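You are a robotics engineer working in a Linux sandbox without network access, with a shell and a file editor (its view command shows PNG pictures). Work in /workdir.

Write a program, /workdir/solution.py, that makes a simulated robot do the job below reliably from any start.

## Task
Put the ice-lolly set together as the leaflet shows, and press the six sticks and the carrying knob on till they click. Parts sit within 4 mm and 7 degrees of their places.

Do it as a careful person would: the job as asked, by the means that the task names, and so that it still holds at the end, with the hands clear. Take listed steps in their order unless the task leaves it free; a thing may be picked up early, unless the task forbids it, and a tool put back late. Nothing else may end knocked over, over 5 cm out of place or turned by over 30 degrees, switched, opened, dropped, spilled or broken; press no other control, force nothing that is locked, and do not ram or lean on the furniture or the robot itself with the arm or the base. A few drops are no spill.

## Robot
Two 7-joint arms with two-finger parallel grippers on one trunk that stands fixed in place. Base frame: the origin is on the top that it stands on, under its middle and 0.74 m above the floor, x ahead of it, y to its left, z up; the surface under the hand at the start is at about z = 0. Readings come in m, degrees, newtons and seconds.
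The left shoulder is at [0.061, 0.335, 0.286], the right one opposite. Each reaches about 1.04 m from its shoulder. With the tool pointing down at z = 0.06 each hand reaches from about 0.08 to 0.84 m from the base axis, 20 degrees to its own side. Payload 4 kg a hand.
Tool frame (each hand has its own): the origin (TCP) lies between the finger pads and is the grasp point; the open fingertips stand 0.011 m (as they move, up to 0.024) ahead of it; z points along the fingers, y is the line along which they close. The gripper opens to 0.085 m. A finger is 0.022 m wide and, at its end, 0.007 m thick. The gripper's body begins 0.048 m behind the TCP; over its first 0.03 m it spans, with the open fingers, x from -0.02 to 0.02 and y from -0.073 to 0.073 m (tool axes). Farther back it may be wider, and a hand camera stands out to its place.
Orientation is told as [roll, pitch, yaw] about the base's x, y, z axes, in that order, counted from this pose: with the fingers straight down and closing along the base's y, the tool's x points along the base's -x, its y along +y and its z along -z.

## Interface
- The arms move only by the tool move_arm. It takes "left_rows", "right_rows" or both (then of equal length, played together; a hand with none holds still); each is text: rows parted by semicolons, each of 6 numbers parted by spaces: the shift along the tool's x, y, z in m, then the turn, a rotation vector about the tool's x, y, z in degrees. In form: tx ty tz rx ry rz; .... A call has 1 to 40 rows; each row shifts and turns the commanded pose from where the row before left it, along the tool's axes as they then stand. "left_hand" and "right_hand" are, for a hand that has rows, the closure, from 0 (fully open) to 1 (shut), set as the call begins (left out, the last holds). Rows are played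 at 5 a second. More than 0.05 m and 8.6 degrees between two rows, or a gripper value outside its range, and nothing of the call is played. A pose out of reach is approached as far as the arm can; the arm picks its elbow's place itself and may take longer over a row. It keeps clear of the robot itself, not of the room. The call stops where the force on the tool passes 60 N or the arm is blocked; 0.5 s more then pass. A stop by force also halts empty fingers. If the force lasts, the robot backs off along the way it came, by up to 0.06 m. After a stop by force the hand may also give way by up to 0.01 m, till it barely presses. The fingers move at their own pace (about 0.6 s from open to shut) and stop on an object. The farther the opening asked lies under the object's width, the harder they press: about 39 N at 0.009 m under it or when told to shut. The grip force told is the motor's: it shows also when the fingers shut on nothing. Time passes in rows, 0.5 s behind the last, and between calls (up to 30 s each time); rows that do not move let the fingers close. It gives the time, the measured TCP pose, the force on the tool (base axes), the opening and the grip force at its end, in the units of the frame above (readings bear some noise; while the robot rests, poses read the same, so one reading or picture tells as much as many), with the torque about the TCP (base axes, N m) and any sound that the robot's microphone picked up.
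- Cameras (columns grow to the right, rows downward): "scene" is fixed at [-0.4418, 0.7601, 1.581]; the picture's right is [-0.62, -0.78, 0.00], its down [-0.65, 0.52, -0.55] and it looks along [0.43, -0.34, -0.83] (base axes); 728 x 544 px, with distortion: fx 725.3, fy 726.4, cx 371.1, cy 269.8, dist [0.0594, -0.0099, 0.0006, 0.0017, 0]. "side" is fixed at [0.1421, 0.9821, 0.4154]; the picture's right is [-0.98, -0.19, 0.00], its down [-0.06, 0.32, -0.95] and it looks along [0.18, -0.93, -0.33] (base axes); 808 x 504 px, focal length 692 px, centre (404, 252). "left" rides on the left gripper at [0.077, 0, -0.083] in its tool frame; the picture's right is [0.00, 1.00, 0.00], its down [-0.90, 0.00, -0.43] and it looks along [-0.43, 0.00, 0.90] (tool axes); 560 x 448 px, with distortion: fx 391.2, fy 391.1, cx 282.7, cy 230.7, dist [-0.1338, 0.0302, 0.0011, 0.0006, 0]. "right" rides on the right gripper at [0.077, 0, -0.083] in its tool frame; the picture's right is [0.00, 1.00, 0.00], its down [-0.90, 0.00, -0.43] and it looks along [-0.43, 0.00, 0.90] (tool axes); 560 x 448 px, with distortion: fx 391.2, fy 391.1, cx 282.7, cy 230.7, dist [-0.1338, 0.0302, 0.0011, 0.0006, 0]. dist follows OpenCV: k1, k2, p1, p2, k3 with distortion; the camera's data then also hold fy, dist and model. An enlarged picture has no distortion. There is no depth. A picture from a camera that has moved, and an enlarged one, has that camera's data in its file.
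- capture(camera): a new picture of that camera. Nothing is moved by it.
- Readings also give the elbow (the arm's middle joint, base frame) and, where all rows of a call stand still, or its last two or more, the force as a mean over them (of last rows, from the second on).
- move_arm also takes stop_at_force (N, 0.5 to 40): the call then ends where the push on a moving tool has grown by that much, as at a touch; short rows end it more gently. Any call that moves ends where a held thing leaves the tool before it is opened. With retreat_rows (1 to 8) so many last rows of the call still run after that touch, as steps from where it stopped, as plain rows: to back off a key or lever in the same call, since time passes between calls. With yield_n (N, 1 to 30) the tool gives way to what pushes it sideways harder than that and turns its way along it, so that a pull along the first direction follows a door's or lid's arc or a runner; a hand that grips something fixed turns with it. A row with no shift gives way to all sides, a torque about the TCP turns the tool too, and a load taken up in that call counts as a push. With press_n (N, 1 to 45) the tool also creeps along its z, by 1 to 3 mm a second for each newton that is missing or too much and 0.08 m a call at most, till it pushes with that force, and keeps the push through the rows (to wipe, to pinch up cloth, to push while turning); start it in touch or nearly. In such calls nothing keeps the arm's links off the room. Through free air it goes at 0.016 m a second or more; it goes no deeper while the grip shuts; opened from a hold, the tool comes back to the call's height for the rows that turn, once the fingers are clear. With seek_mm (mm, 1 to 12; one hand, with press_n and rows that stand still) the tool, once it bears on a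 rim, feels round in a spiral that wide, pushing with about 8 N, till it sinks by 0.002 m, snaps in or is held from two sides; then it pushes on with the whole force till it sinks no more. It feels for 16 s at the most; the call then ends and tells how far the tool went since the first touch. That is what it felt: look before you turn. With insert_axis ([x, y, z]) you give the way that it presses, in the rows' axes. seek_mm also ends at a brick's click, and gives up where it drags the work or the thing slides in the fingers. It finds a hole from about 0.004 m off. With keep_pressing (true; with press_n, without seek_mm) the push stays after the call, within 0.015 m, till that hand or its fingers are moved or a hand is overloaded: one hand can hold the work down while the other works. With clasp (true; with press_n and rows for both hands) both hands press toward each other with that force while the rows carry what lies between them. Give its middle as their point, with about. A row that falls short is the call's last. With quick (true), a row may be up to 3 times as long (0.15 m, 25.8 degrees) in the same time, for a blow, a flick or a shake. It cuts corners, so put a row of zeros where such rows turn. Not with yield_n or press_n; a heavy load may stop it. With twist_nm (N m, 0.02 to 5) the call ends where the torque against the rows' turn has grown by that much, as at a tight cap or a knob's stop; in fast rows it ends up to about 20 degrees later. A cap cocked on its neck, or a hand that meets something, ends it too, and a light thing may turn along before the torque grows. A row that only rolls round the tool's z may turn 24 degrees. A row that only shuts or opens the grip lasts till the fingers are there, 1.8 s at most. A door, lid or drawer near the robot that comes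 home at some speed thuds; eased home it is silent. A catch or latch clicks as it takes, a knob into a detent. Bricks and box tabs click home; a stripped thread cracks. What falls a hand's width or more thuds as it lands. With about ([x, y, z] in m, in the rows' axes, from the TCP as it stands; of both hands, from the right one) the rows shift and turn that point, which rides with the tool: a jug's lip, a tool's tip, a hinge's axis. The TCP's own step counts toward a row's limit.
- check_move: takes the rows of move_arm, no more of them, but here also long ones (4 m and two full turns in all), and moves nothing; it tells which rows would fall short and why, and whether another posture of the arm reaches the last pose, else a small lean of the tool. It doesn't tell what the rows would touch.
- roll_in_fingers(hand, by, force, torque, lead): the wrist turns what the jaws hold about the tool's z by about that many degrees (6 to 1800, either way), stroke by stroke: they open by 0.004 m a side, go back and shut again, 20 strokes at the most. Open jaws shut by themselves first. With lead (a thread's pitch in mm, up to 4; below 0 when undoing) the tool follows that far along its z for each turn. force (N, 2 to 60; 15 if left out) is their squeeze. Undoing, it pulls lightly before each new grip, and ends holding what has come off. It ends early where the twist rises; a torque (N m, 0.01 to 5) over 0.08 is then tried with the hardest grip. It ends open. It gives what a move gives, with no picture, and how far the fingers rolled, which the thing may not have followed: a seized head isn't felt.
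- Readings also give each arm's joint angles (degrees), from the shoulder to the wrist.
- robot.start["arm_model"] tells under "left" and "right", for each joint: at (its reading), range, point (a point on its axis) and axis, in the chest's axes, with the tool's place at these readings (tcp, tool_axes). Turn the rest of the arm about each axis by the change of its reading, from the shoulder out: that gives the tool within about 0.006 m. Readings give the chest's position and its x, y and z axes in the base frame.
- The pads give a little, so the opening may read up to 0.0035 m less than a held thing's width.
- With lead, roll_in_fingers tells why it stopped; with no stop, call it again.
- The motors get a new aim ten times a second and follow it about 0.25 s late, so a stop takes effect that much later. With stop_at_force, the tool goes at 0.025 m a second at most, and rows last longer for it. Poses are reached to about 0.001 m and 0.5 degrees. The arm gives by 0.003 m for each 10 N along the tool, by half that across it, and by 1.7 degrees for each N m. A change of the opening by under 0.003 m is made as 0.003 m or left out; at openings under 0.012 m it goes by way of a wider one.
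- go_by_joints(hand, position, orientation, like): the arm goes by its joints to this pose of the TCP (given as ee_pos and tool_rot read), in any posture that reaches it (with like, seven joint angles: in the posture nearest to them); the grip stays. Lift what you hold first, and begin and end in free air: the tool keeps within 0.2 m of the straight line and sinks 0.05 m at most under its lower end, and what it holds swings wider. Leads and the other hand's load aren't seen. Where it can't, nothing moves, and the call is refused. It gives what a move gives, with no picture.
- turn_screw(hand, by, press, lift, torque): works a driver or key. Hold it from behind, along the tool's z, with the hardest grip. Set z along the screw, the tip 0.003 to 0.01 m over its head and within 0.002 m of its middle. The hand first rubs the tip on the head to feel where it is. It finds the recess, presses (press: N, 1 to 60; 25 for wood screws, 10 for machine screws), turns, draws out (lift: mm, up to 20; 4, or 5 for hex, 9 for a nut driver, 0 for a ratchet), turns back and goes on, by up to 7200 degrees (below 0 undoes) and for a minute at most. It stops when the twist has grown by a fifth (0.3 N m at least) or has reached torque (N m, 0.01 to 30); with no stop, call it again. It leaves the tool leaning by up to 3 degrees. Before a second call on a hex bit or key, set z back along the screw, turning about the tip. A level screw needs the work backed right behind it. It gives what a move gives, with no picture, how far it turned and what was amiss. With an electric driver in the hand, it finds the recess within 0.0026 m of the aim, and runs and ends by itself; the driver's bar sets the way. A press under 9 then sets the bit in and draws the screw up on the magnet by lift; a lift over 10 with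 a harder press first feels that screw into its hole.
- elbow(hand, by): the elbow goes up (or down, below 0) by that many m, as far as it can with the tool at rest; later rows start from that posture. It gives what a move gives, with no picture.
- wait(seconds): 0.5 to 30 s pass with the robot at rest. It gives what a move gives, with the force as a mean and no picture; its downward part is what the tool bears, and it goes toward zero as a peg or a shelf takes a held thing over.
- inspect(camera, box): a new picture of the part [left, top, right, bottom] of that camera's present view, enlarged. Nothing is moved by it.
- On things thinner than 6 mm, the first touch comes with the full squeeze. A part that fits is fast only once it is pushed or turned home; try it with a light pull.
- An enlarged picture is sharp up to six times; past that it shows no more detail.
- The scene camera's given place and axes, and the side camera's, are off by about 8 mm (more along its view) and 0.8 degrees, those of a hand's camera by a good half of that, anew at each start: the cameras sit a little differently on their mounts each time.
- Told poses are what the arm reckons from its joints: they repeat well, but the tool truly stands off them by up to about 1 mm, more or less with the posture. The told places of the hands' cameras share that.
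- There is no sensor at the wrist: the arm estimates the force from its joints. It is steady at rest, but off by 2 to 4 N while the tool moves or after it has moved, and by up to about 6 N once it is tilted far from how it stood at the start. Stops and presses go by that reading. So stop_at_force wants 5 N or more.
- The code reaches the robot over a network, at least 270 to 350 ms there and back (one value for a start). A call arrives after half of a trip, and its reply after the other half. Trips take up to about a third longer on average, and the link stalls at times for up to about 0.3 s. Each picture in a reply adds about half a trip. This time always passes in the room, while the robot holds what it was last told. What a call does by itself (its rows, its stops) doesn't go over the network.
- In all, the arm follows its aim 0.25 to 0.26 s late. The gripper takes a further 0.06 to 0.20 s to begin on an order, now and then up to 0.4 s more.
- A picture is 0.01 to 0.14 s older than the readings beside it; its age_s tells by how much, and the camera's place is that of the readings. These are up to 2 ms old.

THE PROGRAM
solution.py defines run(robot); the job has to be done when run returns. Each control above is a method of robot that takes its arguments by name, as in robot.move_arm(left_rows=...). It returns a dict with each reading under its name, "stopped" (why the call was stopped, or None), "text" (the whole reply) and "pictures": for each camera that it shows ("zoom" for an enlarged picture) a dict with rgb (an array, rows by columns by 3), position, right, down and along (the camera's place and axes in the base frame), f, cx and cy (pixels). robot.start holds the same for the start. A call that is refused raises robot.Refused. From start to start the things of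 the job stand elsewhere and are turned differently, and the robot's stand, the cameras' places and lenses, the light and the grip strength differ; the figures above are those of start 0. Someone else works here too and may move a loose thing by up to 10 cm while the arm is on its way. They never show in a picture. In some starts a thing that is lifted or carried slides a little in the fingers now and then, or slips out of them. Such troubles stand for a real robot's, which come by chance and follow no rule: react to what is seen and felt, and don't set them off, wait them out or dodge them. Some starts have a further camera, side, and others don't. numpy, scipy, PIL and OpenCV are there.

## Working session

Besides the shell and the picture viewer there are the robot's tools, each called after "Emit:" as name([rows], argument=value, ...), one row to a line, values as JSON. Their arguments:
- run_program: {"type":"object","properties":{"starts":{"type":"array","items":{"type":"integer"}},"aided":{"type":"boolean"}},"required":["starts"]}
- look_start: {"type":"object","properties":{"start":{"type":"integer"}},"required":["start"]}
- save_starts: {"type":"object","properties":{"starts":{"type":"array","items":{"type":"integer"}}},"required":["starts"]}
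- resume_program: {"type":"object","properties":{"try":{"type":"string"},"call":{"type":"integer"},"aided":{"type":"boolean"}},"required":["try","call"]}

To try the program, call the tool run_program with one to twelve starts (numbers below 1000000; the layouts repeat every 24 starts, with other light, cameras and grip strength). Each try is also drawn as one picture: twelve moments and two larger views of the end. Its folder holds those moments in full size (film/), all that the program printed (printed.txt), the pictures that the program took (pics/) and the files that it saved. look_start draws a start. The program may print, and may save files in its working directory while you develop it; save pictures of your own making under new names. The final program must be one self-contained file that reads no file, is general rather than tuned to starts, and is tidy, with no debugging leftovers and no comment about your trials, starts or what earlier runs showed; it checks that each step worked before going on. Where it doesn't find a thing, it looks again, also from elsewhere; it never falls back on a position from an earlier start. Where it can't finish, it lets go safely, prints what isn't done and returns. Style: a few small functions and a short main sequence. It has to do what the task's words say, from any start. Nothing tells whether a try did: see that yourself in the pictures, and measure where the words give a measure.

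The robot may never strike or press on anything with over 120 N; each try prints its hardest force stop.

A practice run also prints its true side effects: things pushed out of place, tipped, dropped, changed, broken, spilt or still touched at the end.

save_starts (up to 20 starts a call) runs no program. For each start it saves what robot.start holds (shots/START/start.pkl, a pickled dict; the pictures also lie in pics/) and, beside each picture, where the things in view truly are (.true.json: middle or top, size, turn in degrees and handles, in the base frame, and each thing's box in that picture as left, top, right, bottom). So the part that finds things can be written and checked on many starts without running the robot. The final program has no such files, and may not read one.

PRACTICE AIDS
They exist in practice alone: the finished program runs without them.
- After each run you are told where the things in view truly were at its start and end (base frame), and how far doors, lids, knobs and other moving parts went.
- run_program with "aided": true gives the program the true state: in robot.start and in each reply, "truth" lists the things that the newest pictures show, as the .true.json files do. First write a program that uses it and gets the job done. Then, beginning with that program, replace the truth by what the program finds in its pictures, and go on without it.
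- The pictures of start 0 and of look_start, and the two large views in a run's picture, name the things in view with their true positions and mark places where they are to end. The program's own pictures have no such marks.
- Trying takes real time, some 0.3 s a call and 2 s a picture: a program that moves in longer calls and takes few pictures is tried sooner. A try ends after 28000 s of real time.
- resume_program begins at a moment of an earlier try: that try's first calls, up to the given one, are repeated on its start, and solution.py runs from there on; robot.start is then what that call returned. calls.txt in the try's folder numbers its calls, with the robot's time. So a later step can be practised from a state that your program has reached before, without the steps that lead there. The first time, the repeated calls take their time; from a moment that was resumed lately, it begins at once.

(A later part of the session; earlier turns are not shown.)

Emit:
run_program(starts=[12,13,14,15,16,17,18,19,20,21,22,23])

```text
start 12: the program ran to its end; ended at 725 s after 346 calls; force stops 0; side effects: none; picture: runs/011_start12/film.png
truly, at the start (base frame, m): lolly stand middle [0.285, 0.07, 0.049], turned -90.0 degrees; lolly rack middle [0.194, 0.348, 0.037], turned -88.0 degrees; pink lolly mould middle [0.324, 0.415, 0.051], turned -90.0 degrees; pink lolly mould middle [0.385, 0.518, 0.043], turned -37.0 degrees; pink lolly mould middle [0.551, 0.35, 0.043], turned 44.0 degrees; yellow lolly mould middle [0.464, 0.348, 0.043], turned 119.0 degrees; yellow lolly mould middle [0.285, 0.532, 0.043], turned -91.0 degrees; yellow lolly mould middle [0.406, 0.17, 0.043], turned -152.0 degrees; white lolly stick middle [0.325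, -0.2, 0.055], turned -90.0 degrees; white lolly stick middle [0.121, -0.188, 0.015], turned 8.0 degrees; white lolly stick middle [0.498, -0.299, 0.015], turned -96.0 degrees; green lolly stick middle [0.117, 0.166, 0.015], turned -120.0 degrees; green lolly stick middle [0.476, -0.185, 0.015], turned -161.0 degrees; green lolly stick middle [0.389, -0.034, 0.012], turned -82.0 degrees; carrying knob middle [0.261, -0.125, 0.061], turned -90.0 degrees; leaflet middle [0.55, 0.07, 0.133], turned -90.0 degrees
truly, at the end (base frame, m): lolly stand middle [0.286, 0.07, 0.049], turned -90.0 degrees; lolly rack middle [0.286, 0.07, 0.104], turned -90.0 degrees; pink lolly mould middle [0.246, 0.07, 0.064], turned -90.0 degrees; pink lolly mould middle [0.246, 0.135, 0.064], turned -90.0 degrees; pink lolly mould middle [0.246, 0.003, 0.064], turned -90.0 degrees; yellow lolly mould middle [0.327, 0.07, 0.064], turned 90.0 degrees; yellow lolly mould middle [0.326, 0.004, 0.064], turned 90.0 degrees; yellow lolly mould middle [0.327, 0.136, 0.064], turned 90.0 degrees; white lolly stick middle [0.246, 0.004, 0.1], turned 90.0 degrees; white lolly stick middle [0.246, 0.069, 0.1], turned 89.0 degrees; green lolly stick middle [0.327, 0.135, 0.101], turned 89.0 degrees; green lolly stick middle [0.326, 0.004, 0.101], turned 89.0 degrees; carrying knob middle [0.286, 0.07, 0.142], turned -61.0 degrees; mould block middle [0.355, 0.34, 0.018], turned -90.0 degrees; stick block middle [0.328, -0.2, 0.031], turned -90.0 degrees; rack board middle [0.194, 0.348, 0.009], turned -88.0 degrees
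579 the white stick cannot be passed to the other hand as it is held
599 the white stick is not where it was
725 The set is put together.
real 1374

start 13: the program ran to its end; ended at 913 s after 434 calls; force stops 0; side effects: none; picture: runs/011_start13/film.png
truly, at the start (base frame, m): lolly stand middle [0.285, 0.07, 0.049], turned -90.0 degrees; lolly rack middle [0.208, 0.33, 0.037], turned -89.0 degrees; pink lolly mould middle [0.392, 0.495, 0.043], turned -124.0 degrees; pink lolly mould middle [0.448, 0.349, 0.043], turned -86.0 degrees; pink lolly mould middle [0.386, 0.34, 0.051], turned -90.0 degrees; yellow lolly mould middle [0.406, 0.132, 0.043], turned 54.0 degrees; yellow lolly mould middle [0.522, 0.454, 0.043], turned 15.0 degrees; yellow lolly mould middle [0.168, 0.145, 0.043], turned 169.0 degrees; white lolly stick middle [0.325, -0.2, 0.055], turned -90.0 degrees; white lolly stick middle [0.163, -0.033, 0.015], turned 83.0 degrees; white lolly stick middle [0.397, -0.06, 0.015], turned -116.0 degrees; green lolly stick middle [0.168, 0.07, 0.015], turned -123.0 degrees; green lolly stick middle [0.188, -0.23, 0.015], turned 35.0 degrees; green lolly stick middle [0.362, -0.39, 0.015], turned 175.0 degrees; carrying knob middle [0.261, -0.125, 0.061], turned -90.0 degrees; leaflet middle [0.55, 0.07, 0.133], turned -90.0 degrees
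truly, at the end (base frame, m): lolly stand middle [0.286, 0.07, 0.049], turned -90.0 degrees; lolly rack middle [0.287, 0.07, 0.104], turned -90.0 degrees; pink lolly mould middle [0.247, 0.136, 0.064], turned 90.0 degrees; pink lolly mould middle [0.246, 0.003, 0.064], turned -90.0 degrees; pink lolly mould middle [0.247, 0.071, 0.064], turned -90.0 degrees; yellow lolly mould middle [0.327, 0.07, 0.064], turned 89.0 degrees; yellow lolly mould middle [0.327, 0.136, 0.064], turned -89.0 degrees; yellow lolly mould middle [0.326, 0.004, 0.064], turned 90.0 degrees; white lolly stick middle [0.247, 0.138, 0.1], turned -90.0 degrees; white lolly stick middle [0.246, 0.004, 0.1], turned 91.0 degrees; white lolly stick middle [0.247, 0.07, 0.1], turned 91.0 degrees; green lolly stick middle [0.326, 0.003, 0.101], turned 90.0 degrees; green lolly stick middle [0.327, 0.138, 0.101], turned 90.0 degrees; green lolly stick middle [0.327, 0.069, 0.101], turned 89.0 degrees; carrying knob middle [0.287, 0.07, 0.142], turned -90.0 degrees; mould block middle [0.355, 0.34, 0.018], turned -90.0 degrees
524 the white stick cannot be passed to the other hand as it is held
564 the fingers met something on their way to the white stick
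581 the fingers met something on their way to the white stick
621 the fingers met something on their way to the white stick
628 the white stick cannot be passed to the other hand as it is held
670 the fingers met something on their way to the white stick
710 the fingers met something on their way to the white stick
728 the fingers met something on their way to the white stick
913 The set is put together.
real 1636

start 14: the program ran to its end; ended at 811 s after 386 calls; force stops 0; side effects: none; picture: runs/011_start14/film.png
truly, at the start (base frame, m): lolly stand middle [0.285, 0.07, 0.049], turned -90.0 degrees; lolly rack middle [0.19, 0.375, 0.037], turned -90.0 degrees; pink lolly mould middle [0.276, 0.527, 0.043], turned 5.0 degrees; pink lolly mould middle [0.115, 0.104, 0.043], turned 105.0 degrees; pink lolly mould middle [0.395, 0.131, 0.043], turned 91.0 degrees; yellow lolly mould middle [0.31, 0.324, 0.051], turned -85.0 degrees; yellow lolly mould middle [0.489, 0.365, 0.043], turned 117.0 degrees; yellow lolly mould middle [0.432, 0.513, 0.043], turned -117.0 degrees; white lolly stick middle [0.325, -0.2, 0.055], turned -90.0 degrees; white lolly stick middle [0.143, -0.039, 0.015], turned -76.0 degrees; white lolly stick middle [0.504, -0.209, 0.015], turned -178.0 degrees; green lolly stick middle [0.242, -0.356, 0.015], turned 1.0 degrees; green lolly stick middle [0.272, -0.197, 0.015], turned -158.0 degrees; green lolly stick middle [0.408, -0.052, 0.015], turned 104.0 degrees; carrying knob middle [0.261, -0.125, 0.061], turned -90.0 degrees; leaflet middle [0.55, 0.07, 0.133], turned -90.0 degrees
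truly, at the end (base frame, m): lolly stand middle [0.286, 0.071, 0.049], turned -90.0 degrees; lolly rack middle [0.286, 0.071, 0.104], turned -90.0 degrees; pink lolly mould middle [0.246, 0.072, 0.064], turned -89.0 degrees; pink lolly mould middle [0.247, 0.137, 0.064], turned 90.0 degrees; pink lolly mould middle [0.246, 0.004, 0.064], turned 90.0 degrees; yellow lolly mould middle [0.327, 0.005, 0.064], turned -90.0 degrees; yellow lolly mould middle [0.327, 0.072, 0.064], turned 90.0 degrees; yellow lolly mould middle [0.327, 0.137, 0.064], turned 90.0 degrees; white lolly stick middle [0.247, 0.138, 0.1], turned -90.0 degrees; white lolly stick middle [0.246, 0.005, 0.101], turned 90.0 degrees; white lolly stick middle [0.246, 0.07, 0.1], turned 89.0 degrees; green lolly stick middle [0.327, 0.138, 0.101], turned 90.0 degrees; green lolly stick middle [0.327, 0.004, 0.101], turned 90.0 degrees; green lolly stick middle [0.327, 0.073, 0.101], turned 89.0 degrees; carrying knob middle [0.286, 0.071, 0.142], turned -61.0 degrees; mould block middle [0.341, 0.327, 0.018], turned -85.0 degrees
117 the left arm has no clear way
120 the left arm has no clear way
125 the left arm has no clear way
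262 the left arm was stopped: stopped in row 6 (left hand): the held thing left the tool; the commanded pose is now the measured one
473 the left arm has no clear way
492 the left arm has no clear way
559 the green stick cannot be passed to the other hand as it is held
811 The set is put together.
real 1485

start 15: the program ran to its end; ended at 937 s after 453 calls; force stops 0; side effects: none; picture: runs/011_start15/film.png
truly, at the start (base frame, m): lolly stand middle [0.323, 0.034, 0.049], turned -90.0 degrees; lolly rack middle [0.215, 0.312, 0.037], turned -78.0 degrees; pink lolly mould middle [0.567, 0.366, 0.043], turned 146.0 degrees; pink lolly mould middle [0.291, 0.492, 0.043], turned 160.0 degrees; pink lolly mould middle [0.436, 0.29, 0.051], turned -90.0 degrees; yellow lolly mould middle [0.185, 0.036, 0.043], turned -64.0 degrees; yellow lolly mould middle [0.419, 0.473, 0.043], turned -132.0 degrees; yellow lolly mould middle [0.446, -0.078, 0.043], turned -46.0 degrees; white lolly stick middle [0.375, -0.25, 0.055], turned -90.0 degrees; white lolly stick middle [0.173, -0.068, 0.015], turned 118.0 degrees; white lolly stick middle [0.398, -0.435, 0.015], turned -65.0 degrees; green lolly stick middle [0.452, 0.065, 0.015], turned -2.0 degrees; green lolly stick middle [0.245, -0.28, 0.015], turned 8.0 degrees; green lolly stick middle [0.529, -0.284, 0.015], turned -29.0 degrees; carrying knob middle [0.311, -0.175, 0.061], turned -90.0 degrees; mould block middle [0.405, 0.29, 0.018], turned -90.0 degrees
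truly, at the end (base frame, m): lolly stand middle [0.324, 0.034, 0.049], turned -90.0 degrees; lolly rack middle [0.324, 0.035, 0.104], turned -90.0 degrees; pink lolly mould middle [0.284, 0.102, 0.064], turned 90.0 degrees; pink lolly mould middle [0.284, -0.03, 0.064], turned 90.0 degrees; pink lolly mould middle [0.284, 0.035, 0.064], turned -91.0 degrees; yellow lolly mould middle [0.364, -0.032, 0.064], turned -91.0 degrees; yellow lolly mould middle [0.365, 0.035, 0.064], turned -91.0 degrees; yellow lolly mould middle [0.365, 0.101, 0.064], turned -90.0 degrees; white lolly stick middle [0.375, -0.25, 0.055], turned -90.0 degrees; white lolly stick middle [0.173, -0.068, 0.015], turned 118.0 degrees; white lolly stick middle [0.398, -0.435, 0.015], turned -65.0 degrees; green lolly stick middle [0.365, 0.101, 0.101], turned 90.0 degrees; green lolly stick middle [0.424, 0.293, 0.047], turned -92.0 degrees; green lolly stick middle [0.364, 0.034, 0.101], turned 90.0 degrees; carrying knob middle [0.311, -0.175, 0.061], turned -90.0 degrees; stick block middle [0.378, -0.25, 0.031], turned -90.0 degrees
332 the left arm was stopped: stopped in row 31 (left hand): the held thing left the tool; the commanded pose is now the measured one
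565 no green stick was found
606 no green stick was found
646 no green stick was found
685 no green stick was found
724 no green stick was found
764 no green stick was found
802 no green stick was found
844 no green stick was found
883 no green stick was found
923 no green stick was found
937 Not done: green stick, white stick, white stick, white stick, knob
real 1573

start 16: the program ran to its end; ended at 909 s after 424 calls; force stops 0; side effects: none; picture: runs/011_start16/film.png
truly, at the start (base frame, m): lolly stand middle [0.285, 0.07, 0.049], turned -90.0 degrees; lolly rack middle [0.199, 0.347, 0.037], turned -94.0 degrees; pink lolly mould middle [0.322, 0.407, 0.051], turned -89.0 degrees; pink lolly mould middle [0.531, 0.429, 0.043], turned -74.0 degrees; pink lolly mould middle [0.572, 0.334, 0.043], turned 178.0 degrees; yellow lolly mould middle [0.323, 0.332, 0.051], turned -89.0 degrees; yellow lolly mould middle [0.384, 0.408, 0.051], turned -89.0 degrees; yellow lolly mould middle [0.328, 0.498, 0.043], turned 123.0 degrees; white lolly stick middle [0.325, -0.2, 0.055], turned -90.0 degrees; white lolly stick middle [0.232, -0.401, 0.015], turned 147.0 degrees; white lolly stick middle [0.239, -0.319, 0.015], turned 43.0 degrees; green lolly stick middle [0.12, -0.067, 0.015], turned -118.0 degrees; green lolly stick middle [0.529, -0.251, 0.015], turned -29.0 degrees; green lolly stick middle [0.189, -0.196, 0.015], turned -8.0 degrees; carrying knob middle [0.261, -0.125, 0.061], turned -90.0 degrees; leaflet middle [0.54, 0.05, 0.133], turned -88.0 degrees
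truly, at the end (base frame, m): lolly stand middle [0.285, 0.071, 0.049], turned -90.0 degrees; lolly rack middle [0.285, 0.072, 0.104], turned -90.0 degrees; pink lolly mould middle [0.244, 0.073, 0.064], turned -92.0 degrees; pink lolly mould middle [0.246, 0.139, 0.064], turned -91.0 degrees; pink lolly mould middle [0.245, 0.007, 0.064], turned 90.0 degrees; yellow lolly mould middle [0.324, 0.006, 0.064], turned -90.0 degrees; yellow lolly mould middle [0.325, 0.072, 0.064], turned -90.0 degrees; yellow lolly mould middle [0.325, 0.138, 0.064], turned 89.0 degrees; white lolly stick middle [0.244, 0.074, 0.1], turned -89.0 degrees; white lolly stick middle [0.245, 0.006, 0.1], turned 91.0 degrees; white lolly stick middle [0.246, 0.14, 0.1], turned 90.0 degrees; green lolly stick middle [0.324, 0.007, 0.101], turned 91.0 degrees; green lolly stick middle [0.325, 0.071, 0.101], turned 91.0 degrees; green lolly stick middle [0.325, 0.139, 0.101], turned 90.0 degrees; carrying knob middle [0.285, 0.072, 0.142], turned -61.0 degrees; mould block middle [0.354, 0.333, 0.018], turned -89.0 degrees
348 the right arm was stopped: stopped in row 31 (right hand): the arm was blocked (upper arm on something outside); the commanded pose is now the measured one
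352 the right arm was stopped: stopped in row 2 (right hand): the arm was blocked (upper arm on something outside); the commanded pose is now the measured one
356 the right arm was stopped: stopped in row 2 (right hand): the arm was blocked (upper arm on something outside); the commanded pose is now the measured one
609 the left arm has no clear way
682 the white stick cannot be made out in the right hand
695 the white stick cannot be made out in the right hand
708 the white stick cannot be made out in the right hand
732 the white stick is not where it was
796 the right arm was stopped: stopped in row 32 (right hand): the arm was blocked (upper arm on something outside); the commanded pose is now the measured one
800 the right arm was stopped: stopped in row 3 (right hand): the arm was blocked; the commanded pose is now the measured one
909 The set is put together.
real 1631

start 17: the program ran to its end; ended at 665 s after 308 calls; force stops 0; side effects: none; picture: runs/011_start17/film.png
truly, at the start (base frame, m): lolly stand middle [0.316, 0.031, 0.049], turned -88.0 degrees; lolly rack middle [0.218, 0.326, 0.037], turned -90.0 degrees; pink lolly mould middle [0.418, 0.472, 0.043], turned -66.0 degrees; pink lolly mould middle [0.174, 0.079, 0.043], turned 82.0 degrees; pink lolly mould middle [0.577, 0.319, 0.043], turned 97.0 degrees; yellow lolly mould middle [0.374, 0.29, 0.051], turned -90.0 degrees; yellow lolly mould middle [0.515, 0.288, 0.043], turned -135.0 degrees; yellow lolly mould middle [0.333, 0.454, 0.043], turned 145.0 degrees; white lolly stick middle [0.375, -0.25, 0.055], turned -90.0 degrees; white lolly stick middle [0.462, 0.13, 0.015], turned 120.0 degrees; white lolly stick middle [0.171, -0.148, 0.015], turned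 -81.0 degrees; green lolly stick middle [0.534, -0.255, 0.015], turned -140.0 degrees; green lolly stick middle [0.168, -0.238, 0.015], turned -128.0 degrees; green lolly stick middle [0.141, -0.042, 0.015], turned -28.0 degrees; carrying knob middle [0.311, -0.175, 0.061], turned -90.0 degrees; leaflet middle [0.6, 0.02, 0.133], turned -90.0 degrees
truly, at the end (base frame, m): lolly stand middle [0.317, 0.031, 0.049], turned -88.0 degrees; lolly rack middle [0.317, 0.031, 0.104], turned -88.0 degrees; pink lolly mould middle [0.277, 0.029, 0.064], turned -89.0 degrees; pink lolly mould middle [0.28, -0.038, 0.064], turned 92.0 degrees; pink lolly mould middle [0.275, 0.096, 0.064], turned -88.0 degrees; yellow lolly mould middle [0.357, 0.031, 0.064], turned -90.0 degrees; yellow lolly mould middle [0.355, 0.098, 0.064], turned 93.0 degrees; yellow lolly mould middle [0.36, -0.035, 0.064], turned 91.0 degrees; white lolly stick middle [0.275, 0.097, 0.1], turned -88.0 degrees; white lolly stick middle [0.28, -0.036, 0.1], turned 92.0 degrees; white lolly stick middle [0.277, 0.03, 0.1], turned 92.0 degrees; green lolly stick middle [0.357, 0.031, 0.101], turned 90.0 degrees; green lolly stick middle [0.355, 0.098, 0.101], turned 92.0 degrees; green lolly stick middle [0.36, -0.035, 0.101], turned 91.0 degrees; carrying knob middle [0.317, 0.031, 0.142], turned -87.0 degrees; stick block middle [0.378, -0.25, 0.031], turned -90.0 degrees
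665 The set is put together.
real 1279

start 18: the program ran to its end; ended at 462 s after 215 calls; force stops 0; side effects: none; picture: runs/011_start18/film.png
truly, at the start (base frame, m): lolly stand middle [0.341, 0.094, 0.049], turned -85.0 degrees; lolly rack middle [0.216, 0.417, 0.037], turned -78.0 degrees; pink lolly mould middle [0.356, 0.475, 0.051], turned -93.0 degrees; pink lolly mould middle [0.378, 0.601, 0.043], turned -153.0 degrees; pink lolly mould middle [0.465, 0.157, 0.043], turned 106.0 degrees; yellow lolly mould middle [0.461, 0.22, 0.043], turned 1.0 degrees; yellow lolly mould middle [0.559, 0.463, 0.043], turned 29.0 degrees; yellow lolly mould middle [0.561, 0.385, 0.043], turned -65.0 degrees; white lolly stick middle [0.36, -0.176, 0.055], turned -97.0 degrees; white lolly stick middle [0.198, 0.07, 0.015], turned -161.0 degrees; white lolly stick middle [0.352, -0.343, 0.015], turned 14.0 degrees; green lolly stick middle [0.18, -0.262, 0.015], turned -42.0 degrees; green lolly stick middle [0.565, -0.234, 0.015], turned 25.0 degrees; green lolly stick middle [0.496, -0.14, 0.015], turned 179.0 degrees; carrying knob middle [0.305, -0.095, 0.061], turned -97.0 degrees; stick block middle [0.363, -0.177, 0.031], turned -97.0 degrees
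truly, at the end (base frame, m): lolly stand middle [0.341, 0.094, 0.049], turned -85.0 degrees; lolly rack middle [0.341, 0.095, 0.104], turned -85.0 degrees; pink lolly mould middle [0.301, 0.091, 0.064], turned -86.0 degrees; pink lolly mould middle [0.307, 0.025, 0.064], turned 96.0 degrees; pink lolly mould middle [0.295, 0.157, 0.064], turned 95.0 degrees; yellow lolly mould middle [0.382, 0.099, 0.064], turned 95.0 degrees; yellow lolly mould middle [0.375, 0.164, 0.064], turned -85.0 degrees; yellow lolly mould middle [0.387, 0.032, 0.064], turned 95.0 degrees; white lolly stick middle [0.36, -0.176, 0.055], turned -97.0 degrees; white lolly stick middle [0.198, 0.07, 0.015], turned -161.0 degrees; white lolly stick middle [0.352, -0.343, 0.015], turned 14.0 degrees; green lolly stick middle [0.18, -0.262, 0.015], turned -42.0 degrees; green lolly stick middle [0.571, -0.311, 0.015], turned 91.0 degrees; green lolly stick middle [0.496, -0.14, 0.015], turned 179.0 degrees; carrying knob middle [0.305, -0.095, 0.061], turned -97.0 degrees; stick block middle [0.363, -0.177, 0.031], turned -97.0 degrees
336 the right arm was stopped: stopped in row 22 (right hand): the arm was blocked (upper arm on something outside); the commanded pose is now the measured one
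341 the right arm was stopped: stopped in row 2 (right hand): the arm was blocked (upper arm on something outside); the commanded pose is now the measured one
344 the right arm was stopped: stopped in row 2 (right hand): the arm was blocked; the commanded pose is now the measured one
372 the right arm was stopped: stopped in row 17 (right hand): the arm was blocked (upper arm on something outside); the commanded pose is now the measured one
377 the right arm was stopped: stopped in row 3 (right hand): the arm was blocked (upper arm on something outside); the commanded pose is now the measured one
381 the right arm was stopped: stopped in row 3 (right hand): the arm was blocked (upper arm on something outside); the commanded pose is now the measured one
409 the right arm was stopped: stopped in row 19 (right hand): the arm was blocked (upper arm on something outside); the commanded pose is now the measured one
414 the right arm was stopped: stopped in row 2 (right hand): the arm was blocked; the commanded pose is now the measured one
418 the right arm was stopped: stopped in row 2 (right hand): the arm was blocked; the commanded pose is now the measured one
449 the right arm was stopped: stopped in row 27 (right hand): the arm was blocked (upper arm on something outside); the commanded pose is now the measured one
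462 Not done: green stick, green stick, green stick, white stick, white stick, white stick, knob
real 925

start 19: the program ran to its end; ended at 784 s after 353 calls; force stops 0; side effects: none; picture: runs/011_start19/film.png
truly, at the start (base frame, m): lolly stand middle [0.285, 0.07, 0.049], turned -90.0 degrees; lolly rack middle [0.192, 0.345, 0.037], turned -87.0 degrees; pink lolly mould middle [0.301, 0.533, 0.043], turned 57.0 degrees; pink lolly mould middle [0.399, 0.156, 0.043], turned -18.0 degrees; pink lolly mould middle [0.386, 0.34, 0.051], turned -90.0 degrees; yellow lolly mould middle [0.079, 0.115, 0.043], turned 155.0 degrees; yellow lolly mould middle [0.57, 0.347, 0.043], turned 135.0 degrees; yellow lolly mould middle [0.481, 0.322, 0.043], turned 4.0 degrees; white lolly stick middle [0.325, -0.2, 0.055], turned -90.0 degrees; white lolly stick middle [0.156, 0.08, 0.015], turned 0.0 degrees; white lolly stick middle [0.329, -0.403, 0.015], turned -47.0 degrees; green lolly stick middle [0.146, -0.032, 0.015], turned -151.0 degrees; green lolly stick middle [0.255, -0.26, 0.015], turned 141.0 degrees; green lolly stick middle [0.481, -0.228, 0.015], turned -86.0 degrees; carrying knob middle [0.261, -0.125, 0.061], turned -90.0 degrees; mould block middle [0.355, 0.34, 0.018], turned -90.0 degrees
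truly, at the end (base frame, m): lolly stand middle [0.285, 0.07, 0.049], turned -90.0 degrees; lolly rack middle [0.286, 0.071, 0.104], turned -90.0 degrees; pink lolly mould middle [0.245, 0.006, 0.064], turned -90.0 degrees; pink lolly mould middle [0.246, 0.137, 0.064], turned -90.0 degrees; pink lolly mould middle [0.246, 0.072, 0.064], turned -90.0 degrees; yellow lolly mould middle [0.326, 0.005, 0.064], turned 90.0 degrees; yellow lolly mould middle [0.327, 0.137, 0.064], turned -89.0 degrees; yellow lolly mould middle [0.326, 0.072, 0.064], turned 89.0 degrees; white lolly stick middle [0.246, 0.138, 0.1], turned -90.0 degrees; white lolly stick middle [0.245, 0.005, 0.1], turned 91.0 degrees; white lolly stick middle [0.246, 0.071, 0.1], turned 90.0 degrees; green lolly stick middle [0.326, 0.005, 0.101], turned 90.0 degrees; green lolly stick middle [0.327, 0.138, 0.101], turned 90.0 degrees; green lolly stick middle [0.326, 0.072, 0.101], turned 90.0 degrees; carrying knob middle [0.286, 0.071, 0.142], turned -62.0 degrees; mould block middle [0.355, 0.34, 0.018], turned -90.0 degrees
405 the left arm was stopped: stopped in row 5 (left hand): the held thing left the tool; the commanded pose is now the measured one
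410 the left arm has no clear way
413 the left arm has no clear way
450 the left arm has no clear way
784 The set is put together.
real 1451

start 20: the program ran to its end; ended at 165 s after 74 calls; force stops 1, the hardest at 60 N; side effects: lolly stick yellow2 is still touched; picture: runs/011_start20/film.png
truly, at the start (base frame, m): lolly stand middle [0.335, 0.07, 0.049], turned -90.0 degrees; lolly rack middle [0.211, 0.368, 0.037], turned -101.0 degrees; pink lolly mould middle [0.15, 0.166, 0.043], turned 3.0 degrees; pink lolly mould middle [0.214, 0.145, 0.043], turned -110.0 degrees; pink lolly mould middle [0.374, 0.533, 0.043], turned -119.0 degrees; yellow lolly mould middle [0.534, 0.451, 0.043], turned -121.0 degrees; yellow lolly mould middle [0.427, 0.408, 0.051], turned -88.0 degrees; yellow lolly mould middle [0.499, 0.352, 0.043], turned 119.0 degrees; white lolly stick middle [0.375, -0.2, 0.055], turned -90.0 degrees; white lolly stick middle [0.172, 0.026, 0.015], turned 82.0 degrees; white lolly stick middle [0.39, -0.38, 0.015], turned -130.0 degrees; green lolly stick middle [0.306, -0.39, 0.015], turned -108.0 degrees; green lolly stick middle [0.45, 0.017, 0.015], turned 154.0 degrees; green lolly stick middle [0.312, -0.203, 0.015], turned 44.0 degrees; carrying knob middle [0.311, -0.125, 0.061], turned -90.0 degrees; mould block middle [0.398, 0.332, 0.018], turned -88.0 degrees
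truly, at the end (base frame, m): lolly stand middle [0.335, 0.07, 0.049], turned -90.0 degrees; lolly rack middle [0.211, 0.368, 0.037], turned -101.0 degrees; pink lolly mould middle [0.15, 0.166, 0.043], turned 3.0 degrees; pink lolly mould middle [0.214, 0.145, 0.043], turned -110.0 degrees; pink lolly mould middle [0.374, 0.533, 0.043], turned -119.0 degrees; yellow lolly mould middle [0.534, 0.451, 0.043], turned -121.0 degrees; yellow lolly mould middle [0.427, 0.408, 0.051], turned -88.0 degrees; yellow lolly mould middle [0.499, 0.352, 0.043], turned 119.0 degrees; white lolly stick middle [0.375, -0.2, 0.055], turned -90.0 degrees; white lolly stick middle [0.172, 0.026, 0.015], turned 82.0 degrees; white lolly stick middle [0.39, -0.38, 0.015], turned -130.0 degrees; green lolly stick middle [0.306, -0.39, 0.015], turned -108.0 degrees; green lolly stick middle [0.418, 0.085, 0.32], turned 153.0 degrees; green lolly stick middle [0.312, -0.203, 0.015], turned 44.0 degrees; carrying knob middle [0.311, -0.125, 0.061], turned -90.0 degrees; leaflet middle [0.6, 0.07, 0.133], turned -90.0 degrees
121 the left arm has no clear way
124 the left arm has no clear way
128 the left arm has no clear way
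131 the left arm has no clear way
134 the left arm has no clear way
136 the left arm has no clear way
140 the left arm has no clear way
143 the left arm has no clear way
146 the left arm has no clear way
148 the left arm has no clear way
151 the left arm has no clear way
154 the left arm has no clear way
159 the left arm has no clear way
164 the left arm has no clear way
164 Not done: rack, yellow mould, yellow mould, yellow mould, pink mould, pink mould, pink mould, green stick, green stick, green stick, white stick, white stick, white stick, knob
real 411

start 21: the program ran to its end; ended at 791 s after 369 calls; force stops 0; side effects: none; picture: runs/011_start21/film.png
truly, at the start (base frame, m): lolly stand middle [0.335, 0.07, 0.049], turned -90.0 degrees; lolly rack middle [0.226, 0.331, 0.037], turned -91.0 degrees; pink lolly mould middle [0.475, 0.397, 0.043], turned -12.0 degrees; pink lolly mould middle [0.439, 0.164, 0.043], turned 87.0 degrees; pink lolly mould middle [0.456, 0.299, 0.043], turned 88.0 degrees; yellow lolly mould middle [0.326, 0.496, 0.043], turned -127.0 degrees; yellow lolly mould middle [0.585, 0.478, 0.043], turned -92.0 degrees; yellow lolly mould middle [0.356, 0.33, 0.051], turned -101.0 degrees; white lolly stick middle [0.375, -0.2, 0.055], turned -90.0 degrees; white lolly stick middle [0.493, -0.364, 0.015], turned -38.0 degrees; white lolly stick middle [0.277, -0.342, 0.015], turned 150.0 degrees; green lolly stick middle [0.283, -0.206, 0.015], turned 83.0 degrees; green lolly stick middle [0.123, -0.063, 0.015], turned 5.0 degrees; green lolly stick middle [0.441, -0.058, 0.012], turned -102.0 degrees; carrying knob middle [0.311, -0.125, 0.061], turned -90.0 degrees; stick block middle [0.378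, -0.2, 0.031], turned -90.0 degrees
truly, at the end (base frame, m): lolly stand middle [0.339, 0.07, 0.049], turned -89.0 degrees; lolly rack middle [0.339, 0.069, 0.104], turned -89.0 degrees; pink lolly mould middle [0.298, 0.135, 0.064], turned -88.0 degrees; pink lolly mould middle [0.301, 0.003, 0.064], turned 92.0 degrees; pink lolly mould middle [0.299, 0.069, 0.064], turned 91.0 degrees; yellow lolly mould middle [0.378, 0.136, 0.064], turned 92.0 degrees; yellow lolly mould middle [0.381, 0.004, 0.064], turned 92.0 degrees; yellow lolly mould middle [0.38, 0.071, 0.064], turned -88.0 degrees; white lolly stick middle [0.298, 0.136, 0.1], turned -89.0 degrees; white lolly stick middle [0.301, 0.003, 0.1], turned 91.0 degrees; white lolly stick middle [0.299, 0.068, 0.1], turned 90.0 degrees; green lolly stick middle [0.378, 0.137, 0.101], turned 91.0 degrees; green lolly stick middle [0.381, 0.004, 0.101], turned 90.0 degrees; green lolly stick middle [0.38, 0.071, 0.101], turned 91.0 degrees; mould block middle [0.387, 0.327, 0.018], turned -95.0 degrees; stick block middle [0.377, -0.2, 0.031], turned -90.0 degrees
112 the fingers met something on their way to the green stick
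162 the left arm was stopped: stopped in row 5 (left hand): the held thing left the tool; the commanded pose is now the measured one
791 The set is put together.
real 1463

start 22: the program ran to its end; ended at 590 s after 286 calls; force stops 0; side effects: none; picture: runs/011_start22/film.png
truly, at the start (base frame, m): lolly stand middle [0.335, 0.07, 0.049], turned -90.0 degrees; lolly rack middle [0.216, 0.361, 0.037], turned -85.0 degrees; pink lolly mould middle [0.374, 0.484, 0.043], turned 81.0 degrees; pink lolly mould middle [0.436, 0.142, 0.043], turned 76.0 degrees; pink lolly mould middle [0.453, -0.015, 0.043], turned -53.0 degrees; yellow lolly mould middle [0.563, 0.339, 0.043], turned -17.0 degrees; yellow lolly mould middle [0.517, 0.408, 0.043], turned -42.0 degrees; yellow lolly mould middle [0.417, 0.273, 0.051], turned -93.0 degrees; white lolly stick middle [0.375, -0.2, 0.055], turned -90.0 degrees; white lolly stick middle [0.605, -0.263, 0.015], turned -46.0 degrees; white lolly stick middle [0.311, -0.295, 0.015], turned -36.0 degrees; green lolly stick middle [0.554, -0.2, 0.015], turned 121.0 degrees; green lolly stick middle [0.131, -0.035, 0.015], turned 84.0 degrees; green lolly stick middle [0.218, -0.059, 0.015], turned -102.0 degrees; carrying knob middle [0.311, -0.125, 0.061], turned -90.0 degrees; stick block middle [0.378, -0.2, 0.031], turned -90.0 degrees
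truly, at the end (base frame, m): lolly stand middle [0.336, 0.071, 0.049], turned -90.0 degrees; lolly rack middle [0.337, 0.071, 0.104], turned -90.0 degrees; pink lolly mould middle [0.297, 0.138, 0.064], turned -90.0 degrees; pink lolly mould middle [0.297, 0.072, 0.064], turned 90.0 degrees; pink lolly mould middle [0.297, 0.006, 0.064], turned -90.0 degrees; yellow lolly mould middle [0.378, 0.005, 0.064], turned -91.0 degrees; yellow lolly mould middle [0.378, 0.137, 0.064], turned -89.0 degrees; yellow lolly mould middle [0.378, 0.072, 0.064], turned -90.0 degrees; white lolly stick middle [0.297, 0.072, 0.1], turned -90.0 degrees; white lolly stick middle [0.684, -0.446, 0.027], turned -109.0 degrees; white lolly stick middle [0.311, -0.295, 0.015], turned -36.0 degrees; green lolly stick middle [0.378, 0.005, 0.101], turned 90.0 degrees; green lolly stick middle [0.378, 0.138, 0.101], turned 90.0 degrees; green lolly stick middle [0.378, 0.073, 0.101], turned 89.0 degrees; carrying knob middle [0.311, -0.125, 0.061], turned -90.0 degrees; mould block middle [0.391, 0.35, 0.018], turned -93.0 degrees
489 the right arm was stopped: stopped in row 6 (right hand): the held thing left the tool; the commanded pose is now the measured one
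563 no white stick can be taken hold of
571 no white stick can be taken hold of
573 no white stick can be taken hold of
575 no white stick can be taken hold of
577 no white stick can be taken hold of
579 no white stick can be taken hold of
581 no white stick can be taken hold of
583 no white stick can be taken hold of
585 no white stick can be taken hold of
587 no white stick can be taken hold of
590 Not done: white stick, white stick, knob
real 1148

start 23: the program ran to its end; ended at 643 s after 322 calls; force stops 0; side effects: none; picture: runs/011_start23/film.png
truly, at the start (base frame, m): lolly stand middle [0.335, 0.07, 0.049], turned -90.0 degrees; lolly rack middle [0.221, 0.347, 0.037], turned -83.0 degrees; pink lolly mould middle [0.438, 0.51, 0.043], turned 104.0 degrees; pink lolly mould middle [0.442, 0.194, 0.043], turned 65.0 degrees; pink lolly mould middle [0.441, 0.008, 0.043], turned -144.0 degrees; yellow lolly mould middle [0.542, 0.492, 0.043], turned -61.0 degrees; yellow lolly mould middle [0.525, 0.383, 0.043], turned 133.0 degrees; yellow lolly mould middle [0.193, 0.138, 0.043], turned -168.0 degrees; white lolly stick middle [0.375, -0.2, 0.055], turned -90.0 degrees; white lolly stick middle [0.153, 0.011, 0.015], turned -53.0 degrees; white lolly stick middle [0.437, -0.275, 0.055], turned -90.0 degrees; green lolly stick middle [0.559, -0.204, 0.015], turned -73.0 degrees; green lolly stick middle [0.492, -0.352, 0.015], turned -99.0 degrees; green lolly stick middle [0.206, -0.148, 0.015], turned 59.0 degrees; carrying knob middle [0.311, -0.125, 0.061], turned -90.0 degrees; stick block middle [0.378, -0.2, 0.031], turned -90.0 degrees
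truly, at the end (base frame, m): lolly stand middle [0.337, 0.068, 0.049], turned -90.0 degrees; lolly rack middle [0.338, 0.067, 0.104], turned -90.0 degrees; pink lolly mould middle [0.298, 0.068, 0.064], turned 90.0 degrees; pink lolly mould middle [0.297, 0.133, 0.064], turned -91.0 degrees; pink lolly mould middle [0.297, 0.001, 0.064], turned -90.0 degrees; yellow lolly mould middle [0.379, 0.133, 0.064], turned -90.0 degrees; yellow lolly mould middle [0.378, 0.068, 0.064], turned 89.0 degrees; yellow lolly mould middle [0.378, 0.0, 0.064], turned 91.0 degrees; white lolly stick middle [0.297, 0.134, 0.1], turned -91.0 degrees; white lolly stick middle [0.298, 0.067, 0.1], turned 91.0 degrees; white lolly stick middle [0.297, 0.001, 0.1], turned -90.0 degrees; green lolly stick middle [0.378, 0.066, 0.101], turned 90.0 degrees; green lolly stick middle [0.379, 0.133, 0.101], turned 91.0 degrees; green lolly stick middle [0.378, 0.001, 0.101], turned 90.0 degrees; carrying knob middle [0.338, 0.067, 0.142], turned -90.0 degrees; mould block middle [0.405, 0.34, 0.018], turned -90.0 degrees
171 the yellow mould did not go home in its seat
643 The set is put together.
real 1275
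```

```bash
cd /workdir; L(){ cut -c1-${4:-210} runs/011_start$1/log.txt | awk -v a=$2 -v b=$3 '$2>=a && $2<=b'; }; L 18 315 385; grep room runs/011_start1[68]/log.txt | cut -c1-100; echo; L 20 85 128 260
```

```text
144   316  .  L 14  331.6 510.0 268.9 w69.0 F -0.8 -1.1 -0.3 q [-39,6,-6,108,1,66,33] ey359 
145   319  .  R 10 _hand=0 568.7 -240.5 108.5 w85.0 F -1.1 1.6 0.4 q [29,42,32,89,-25,57,-55] ey-198 
146   321  . elbow R 1 by=0.1 568.7 -241.0 108.8 w85.0 F -0.5 1.1 0.2 q [14,40,6,88,-5,53,-71] ey-271 
147   321 refit green stick v147 sup 0.49 d -0.6 -0.4 -0.4 0.6 -0.0 0.0 at 566.9 -239.0 12.4 102.4 0.4 25.0
148   323  .  R 2 _hand=0.27 567.9 -241.1 59.1 w62.0 F -0.9 2.0 1.2 q [13,44,6,90,-6,47,-70] ey-268 
149   325  .  R 1 force=9 567.7 -240.4 24.3 w62.0 F -1.2 1.6 1.0 q [13,47,6,92,-6,42,-69] ey-265 
150   327  .  R 1 _hand=0.99 567.7 -240.5 24.5 w48.8 F -1.2 1.6 1.2 q [13,47,6,92,-6,42,-69] ey-265 
151   329  .  R 5  567.9 -240.7 99.9 w48.8 F -1.8 0.2 0.8 q [14,40,7,89,-6,52,-70] ey-270 
151   329 plan_handover 0.1s ('257.8 -18.7 228.7 -72.3 51.2 -128.9', 9.4)
152   336  .  R 29  287.4 -63.0 188.6 w48.8 F -0.7 1.7 1.2 q [-16,49,-44,107,-23,65,48] ey-426 the right upper arm leant on something, up to 71 N | hardest press of base, trunk or arm so far: 71 N | stops so fa
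152   336    off -41.2 27.6 -44.5 -11.5 -19.1 39.9
152   336 PRINT the right arm was stopped: stopped in row 22 (right hand): the arm was blocked (upper arm on something outside); the commanded pose is now the measured one
153   338  . wait R 1 conds=0.5 287.5 -63.1 188.6 w48.8 F -0.6 1.6 1.3 q [-16,49,-44,107,-23,65,48] ey-427 hardest press of base, trunk or arm so far: 71 N | stops so far: 1
154   339  .  R 1  312.4 -85.9 209.7 w48.8 F -1.1 1.7 1.1 q [-19,48,-44,102,-22,72,47] ey-437 the right upper arm leant on something, up to 13 N | hardest press of base, trunk or arm so far: 71 N | stops so far
154   339 plan_handover 0.1s ('257.8 -18.7 228.7 -72.3 51.2 -128.9', 9.4)
155   341  .  R 7  302.4 -75.0 213.6 w48.8 F -1.5 0.2 1.0 q [-17,47,-43,104,-24,71,52] ey-427 the right upper arm leant on something, up to 51 N | hardest press of base, trunk or arm so far: 71 N | stops so far
155   341    off -21.6 18.6 -67.6 -10.0 -19.4 35.2
155   341 PRINT the right arm was stopped: stopped in row 2 (right hand): the arm was blocked (upper arm on something outside); the commanded pose is now the measured one
156   342  . wait R 1 conds=0.5 302.4 -75.1 213.6 w48.8 F -1.5 0.3 1.0 q [-17,47,-43,104,-24,71,52] ey-427 hardest press of base, trunk or arm so far: 71 N | stops so far: 2
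157   343  .  R 1  328.1 -98.1 234.4 w48.8 F -1.2 2.4 -0.2 q [-20,46,-42,98,-23,78,51] ey-437 the right upper arm leant on something, up to 9 N | hardest press of base, trunk or arm so far: 71 N | stops so far:
157   343 plan_handover 0.1s ('257.8 -18.7 228.7 -72.3 51.2 -128.9', 9.4)
158   344  .  R 7  316.3 -84.2 236.2 w48.8 F -0.7 1.6 0.3 q [-19,46,-44,100,-23,76,55] ey-437 the right upper arm leant on something, up to 60 N | hardest press of base, trunk or arm so far: 71 N | stops so far
158   344    off -3.1 11.3 -87.3 -8.3 -19.1 30.6
158   344 PRINT the right arm was stopped: stopped in row 2 (right hand): the arm was blocked; the commanded pose is now the measured one
159   346  . wait R 1 conds=0.5 316.3 -84.2 236.2 w48.8 F -0.8 1.6 0.4 q [-19,46,-44,100,-23,76,55] ey-437 the right upper arm leant on something, up to 19 N | hardest press of base, trunk or arm so far: 71 N |
160   347  .  R 1  322.8 -88.5 243.9 w48.8 F -0.8 1.0 1.0 q [-19,46,-44,98,-23,79,55] ey-437 the right upper arm leant on something, up to 64 N | hardest press of base, trunk or arm so far: 71 N | stops so far:
160   347    off 2.0 -2.6 29.5 0.2 -0.6 -0.7
160   347 plan_putting_down 0.3s 578.2 -309.9 25.9 -0.2 0.1 -179.9
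161   352  .  R 15  578.0 -311.5 60.0 w48.8 F -0.3 0.8 0.8 q [0,44,-4,90,3,46,-4] ey-338 the right upper arm leant on something, up to 12 N | hardest press of base, trunk or arm so far: 71 N | stops so far: 4
162   354  .  R 1 force=9 577.8 -310.2 25.1 w48.8 F -1.9 1.0 -0.1 q [0,48,-3,91,3,42,-5] ey-336 hardest press of base, trunk or arm so far: 71 N | stops so far: 4
163   356  .  R 1 _hand=0.26 577.9 -310.2 25.4 w63.2 F -2.0 0.9 0.0 q [0,48,-3,91,3,42,-5] ey-336 hardest press of base, trunk or arm so far: 71 N | stops so far: 4
164   357  .  R 3  577.5 -310.6 110.0 w62.8 F -0.9 1.2 0.6 q [0,40,-4,88,3,53,-4] ey-338 hardest press of base, trunk or arm so far: 71 N | stops so far: 4
164   357 plan_picking 0.2s ('5', 'green stick', '576.6 -310.0 13.7 102.0 0.0 90.0', 'right', 48.5, 62.5, '578.6 -310.0 25.7 0.0 0.0 180.0')
165   359  .  R 2 _hand=0 579.1 -310.0 110.4 w85.0 F -1.1 1.3 0.2 q [0,40,-4,87,3,53,-4] ey-337 hardest press of base, trunk or arm so far: 71 N | stops so far: 4
166   359 refit green stick v166 sup 0.49 d -0.7 -0.5 0.1 0.3 0.1 -0.4 at 576.6 -310.7 13.2 102.3 0.3 90.2
167   361  .  R 2 _hand=0.27 579.1 -309.3 60.3 w63.2 F -0.2 2.3 0.3 q [1,44,-3,90,4,46,-5] ey-332 hardest press of base, trunk or arm so far: 71 N | stops so far: 4
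168   363  .  R 1 force=9 578.3 -312.1 25.2 w63.2 F -0.8 0.7 0.2 q [0,48,-3,91,4,42,-5] ey-334 hardest press of base, trunk or arm so far: 71 N | stops so far: 4
169   365  .  R 1 _hand=0.99 578.2 -312.1 25.8 w48.8 F -0.7 1.7 0.3 q [0,48,-3,91,4,42,-4] ey-335 hardest press of base, trunk or arm so far: 71 N | stops so far: 4
170   367  .  R 5  578.8 -311.9 100.7 w48.8 F -0.7 0.3 -0.1 q [0,41,-4,88,3,52,-4] ey-336 hardest press of base, trunk or arm so far: 71 N | stops so far: 4
170   367 plan_handover 0.1s ('259.0 -18.5 227.8 -72.1 51.3 -128.9', 9.4)
171   372  .  R 23  311.1 -82.5 184.1 w48.8 F -1.2 1.4 0.5 q [-17,48,-40,105,-23,68,65] ey-425 the right upper arm leant on something, up to 69 N | hardest press of base, trunk or arm so far: 71 N | stops so fa
171   372    off -44.8 38.0 -72.5 -11.2 -20.6 25.0
171   372 PRINT the right arm was stopped: stopped in row 17 (right hand): the arm was blocked (upper arm on something outside); the commanded pose is now the measured one
172   374  . wait R 1 conds=0.5 311.1 -82.4 184.0 w48.8 F -1.2 1.4 0.6 q [-17,48,-40,105,-23,68,65] ey-425 hardest press of base, trunk or arm so far: 71 N | stops so far: 5
173   375  .  R 1  335.4 -105.6 205.8 w48.8 F -0.7 0.9 0.6 q [-19,46,-40,100,-22,74,64] ey-435 hardest press of base, trunk or arm so far: 71 N | stops so far: 5
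173   375 plan_handover 0.1s ('259.0 -18.5 227.8 -72.1 51.3 -128.9', 9.4)
174   377  .  R 6  318.4 -86.4 211.8 w48.8 F -0.7 1.0 0.1 q [-17,46,-39,102,-25,73,70] ey-426 the right upper arm leant on something, up to 59 N | hardest press of base, trunk or arm so far: 71 N | stops so far
174   377    off -22.2 25.2 -85.2 -8.3 -19.3 20.5
174   377 PRINT the right arm was stopped: stopped in row 3 (right hand): the arm was blocked (upper arm on something outside); the commanded pose is now the measured one
175   378  . wait R 1 conds=0.5 318.4 -86.5 211.7 w48.8 F -0.6 1.1 0.1 q [-17,46,-39,102,-25,73,70] ey-426 hardest press of base, trunk or arm so far: 71 N | stops so far: 6
176   379  .  R 1  343.0 -110.0 231.8 w48.8 F -1.2 -0.1 1.0 q [-19,46,-38,97,-24,80,69] ey-435 hardest press of base, trunk or arm so far: 71 N | stops so far: 6
176   379 plan_handover 0.1s ('259.0 -18.5 227.8 -72.1 51.3 -128.9', 9.4)
177   381  .  R 6  322.8 -86.1 231.8 w48.8 F -1.3 1.4 1.0 q [-19,47,-41,100,-26,77,74] ey-436 the right upper arm leant on something, up to 85 N | hardest press of base, trunk or arm so far: 77 N | stops so far
177   381    off -4.7 16.5 -91.4 -5.0 -17.2 15.3
177   381 PRINT the right arm was stopped: stopped in row 3 (right hand): the arm was blocked (upper arm on something outside); the commanded pose is now the measured one
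178   382  . wait R 1 conds=0.5 323.2 -86.3 232.0 w48.8 F -1.5 1.9 1.1 q [-19,47,-41,100,-26,77,74] ey-436 the right upper arm leant on something, up to 21 N | hardest press of base, trunk or arm so far: 77 N |
179   383  .  R 1  328.6 -90.1 238.9 w48.8 F -1.0 1.8 0.8 q [-19,47,-41,98,-26,79,74] ey-436 the right upper arm leant on something, up to 62 N | hardest press of base, trunk or arm so far: 77 N | stops so far:
179   383    off 2.6 -2.1 31.1 0.4 -0.5 -0.5
179   383 plan_putting_down 0.3s 578.1 -311.4 26.3 -0.0 0.2 -179.7
runs/011_start16/log.txt:  0     0 room 0.0s (640, -500)
runs/011_start16/log.txt: 38    78 room 0.0s (np.int64(655), np.int64(-533))
runs/011_start18/log.txt:  0     0 room 0.0s (640, -500)
runs/011_start18/log.txt: 38    80 room 0.1s (np.int64(701), np.int64(-486))

 39   113  .  L 14 _hand=0.44 440.9 54.1 116.4 w48.5 F -0.7 2.1 -0.5 q [19,35,-12,99,-8,47,2] ey256 
 40   113 refit green stick v40 sup 0.61 d 0.3 0.5 0.2 -0.8 0.1 0.1 at 452.9 24.0 10.5 102.0 -0.5 153.9
 41   115  .  L 2 _hand=0.73 437.6 45.0 68.9 w23.3 F 0.3 0.8 0.7 q [22,40,-11,100,-7,40,1] ey236 
 42   117  .  L 1 force=9 432.8 38.4 34.6 w23.3 F -0.6 1.6 -2.2 q [23,44,-11,102,-7,35,1] ey223 
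 43   119  .  L 1 _hand=0.99 433.0 38.5 34.8 w8.9 F -0.6 1.5 -2.3 q [23,44,-11,102,-7,35,1] ey224 
 44   121  .  L 5  433.3 39.2 110.6 w8.9 F 0.7 1.3 0.6 q [22,36,-12,99,-7,46,0] ey242 
 44   121 plan_putting_down 1.8s 545.5 -259.1 37.8 11.9 -0.1 179.8
 44   121 PRINT the left arm has no clear way
 45   123  . wait R 1 conds=0.5 328.8 -410.1 270.3 w85.2 F -1.1 0.7 1.6 q [-13,-1,4,115,0,66,16] ey-333 
 46   124  .  L 1  437.8 46.2 149.3 w8.9 F -0.6 0.2 1.0 q [21,32,-12,96,-7,52,0] ey254 
 46   124 plan_picking 1.7s ('41', 'green stick', '316.0 -208.1 12.8 101.9 -0.6 44.3', 'left', 9, 23, '290.5 -182.3 36.6 -0.6 13.1 134.2')
 46   124 plan_picking 3.0s ('89', 'green stick', '316.0 -208.1 12.8 101.9 -0.6 44.3', 'right', 9, 17, '296.0 -187.9 36.6 -0.6 -12.9 134.4')
 46   124 plan_picking 0.4s ('13', 'green stick', '298.6 -388.5 12.1 102.5 -0.6 -108.3', 'right', 48.5, 62.5, '299.7 -388.8 25.6 0.6 -12.5 161.6')
 46   124 plan_picking 0.3s ('13', 'green stick', '298.6 -388.5 12.1 102.5 -0.6 -108.3', 'right', 48.5, 62.5, '299.7 -388.8 25.6 0.6 -12.5 161.6')
 46   124 plan_picking 0.3s ('22', 'white stick', '383.7 -376.3 11.2 103.4 -0.6 -129.5', 'right', 9, 23, '403.1 -392.0 33.5 0.6 -11.6 140.4')
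 46   124 plan_picking 0.4s ('22', 'white stick', '383.7 -376.3 11.2 103.4 -0.6 -129.5', 'right', 9, 23, '403.1 -392.0 33.5 0.6 -11.6 140.4')
 46   124 plan_picking 0.8s ('28', 'white stick', '178.0 25.3 9.4 104.2 0.5 82.3', 'right', 48.5, 62.5, '180.5 25.1 24.1 -0.5 2.2 -7.8')
 46   124 plan_picking 0.3s ('16', 'white stick', '178.0 25.3 9.4 104.2 0.5 82.3', 'left', 8.8, 22.8, '186.6 48.6 33.1 14.2 0.5 82.3')
 46   124 plan_putting_down 0.8s 545.5 -259.1 37.8 11.9 -0.1 179.8
 46   124 PRINT the left arm has no clear way
 47   127  . wait R 1 conds=0.5 328.8 -410.0 270.3 w85.2 F -1.1 0.6 1.7 q [-13,-1,4,115,0,66,16] ey-333 
 48   128  .  L 1  441.4 53.5 188.8 w8.9 F 2.0 -1.4 -1.5 q [20,29,-12,93,-7,58,0] ey265 
 48   128 plan_putting_down 1.1s 545.5 -259.1 37.8 11.9 -0.1 179.8
 48   128 PRINT the left arm has no clear way
```

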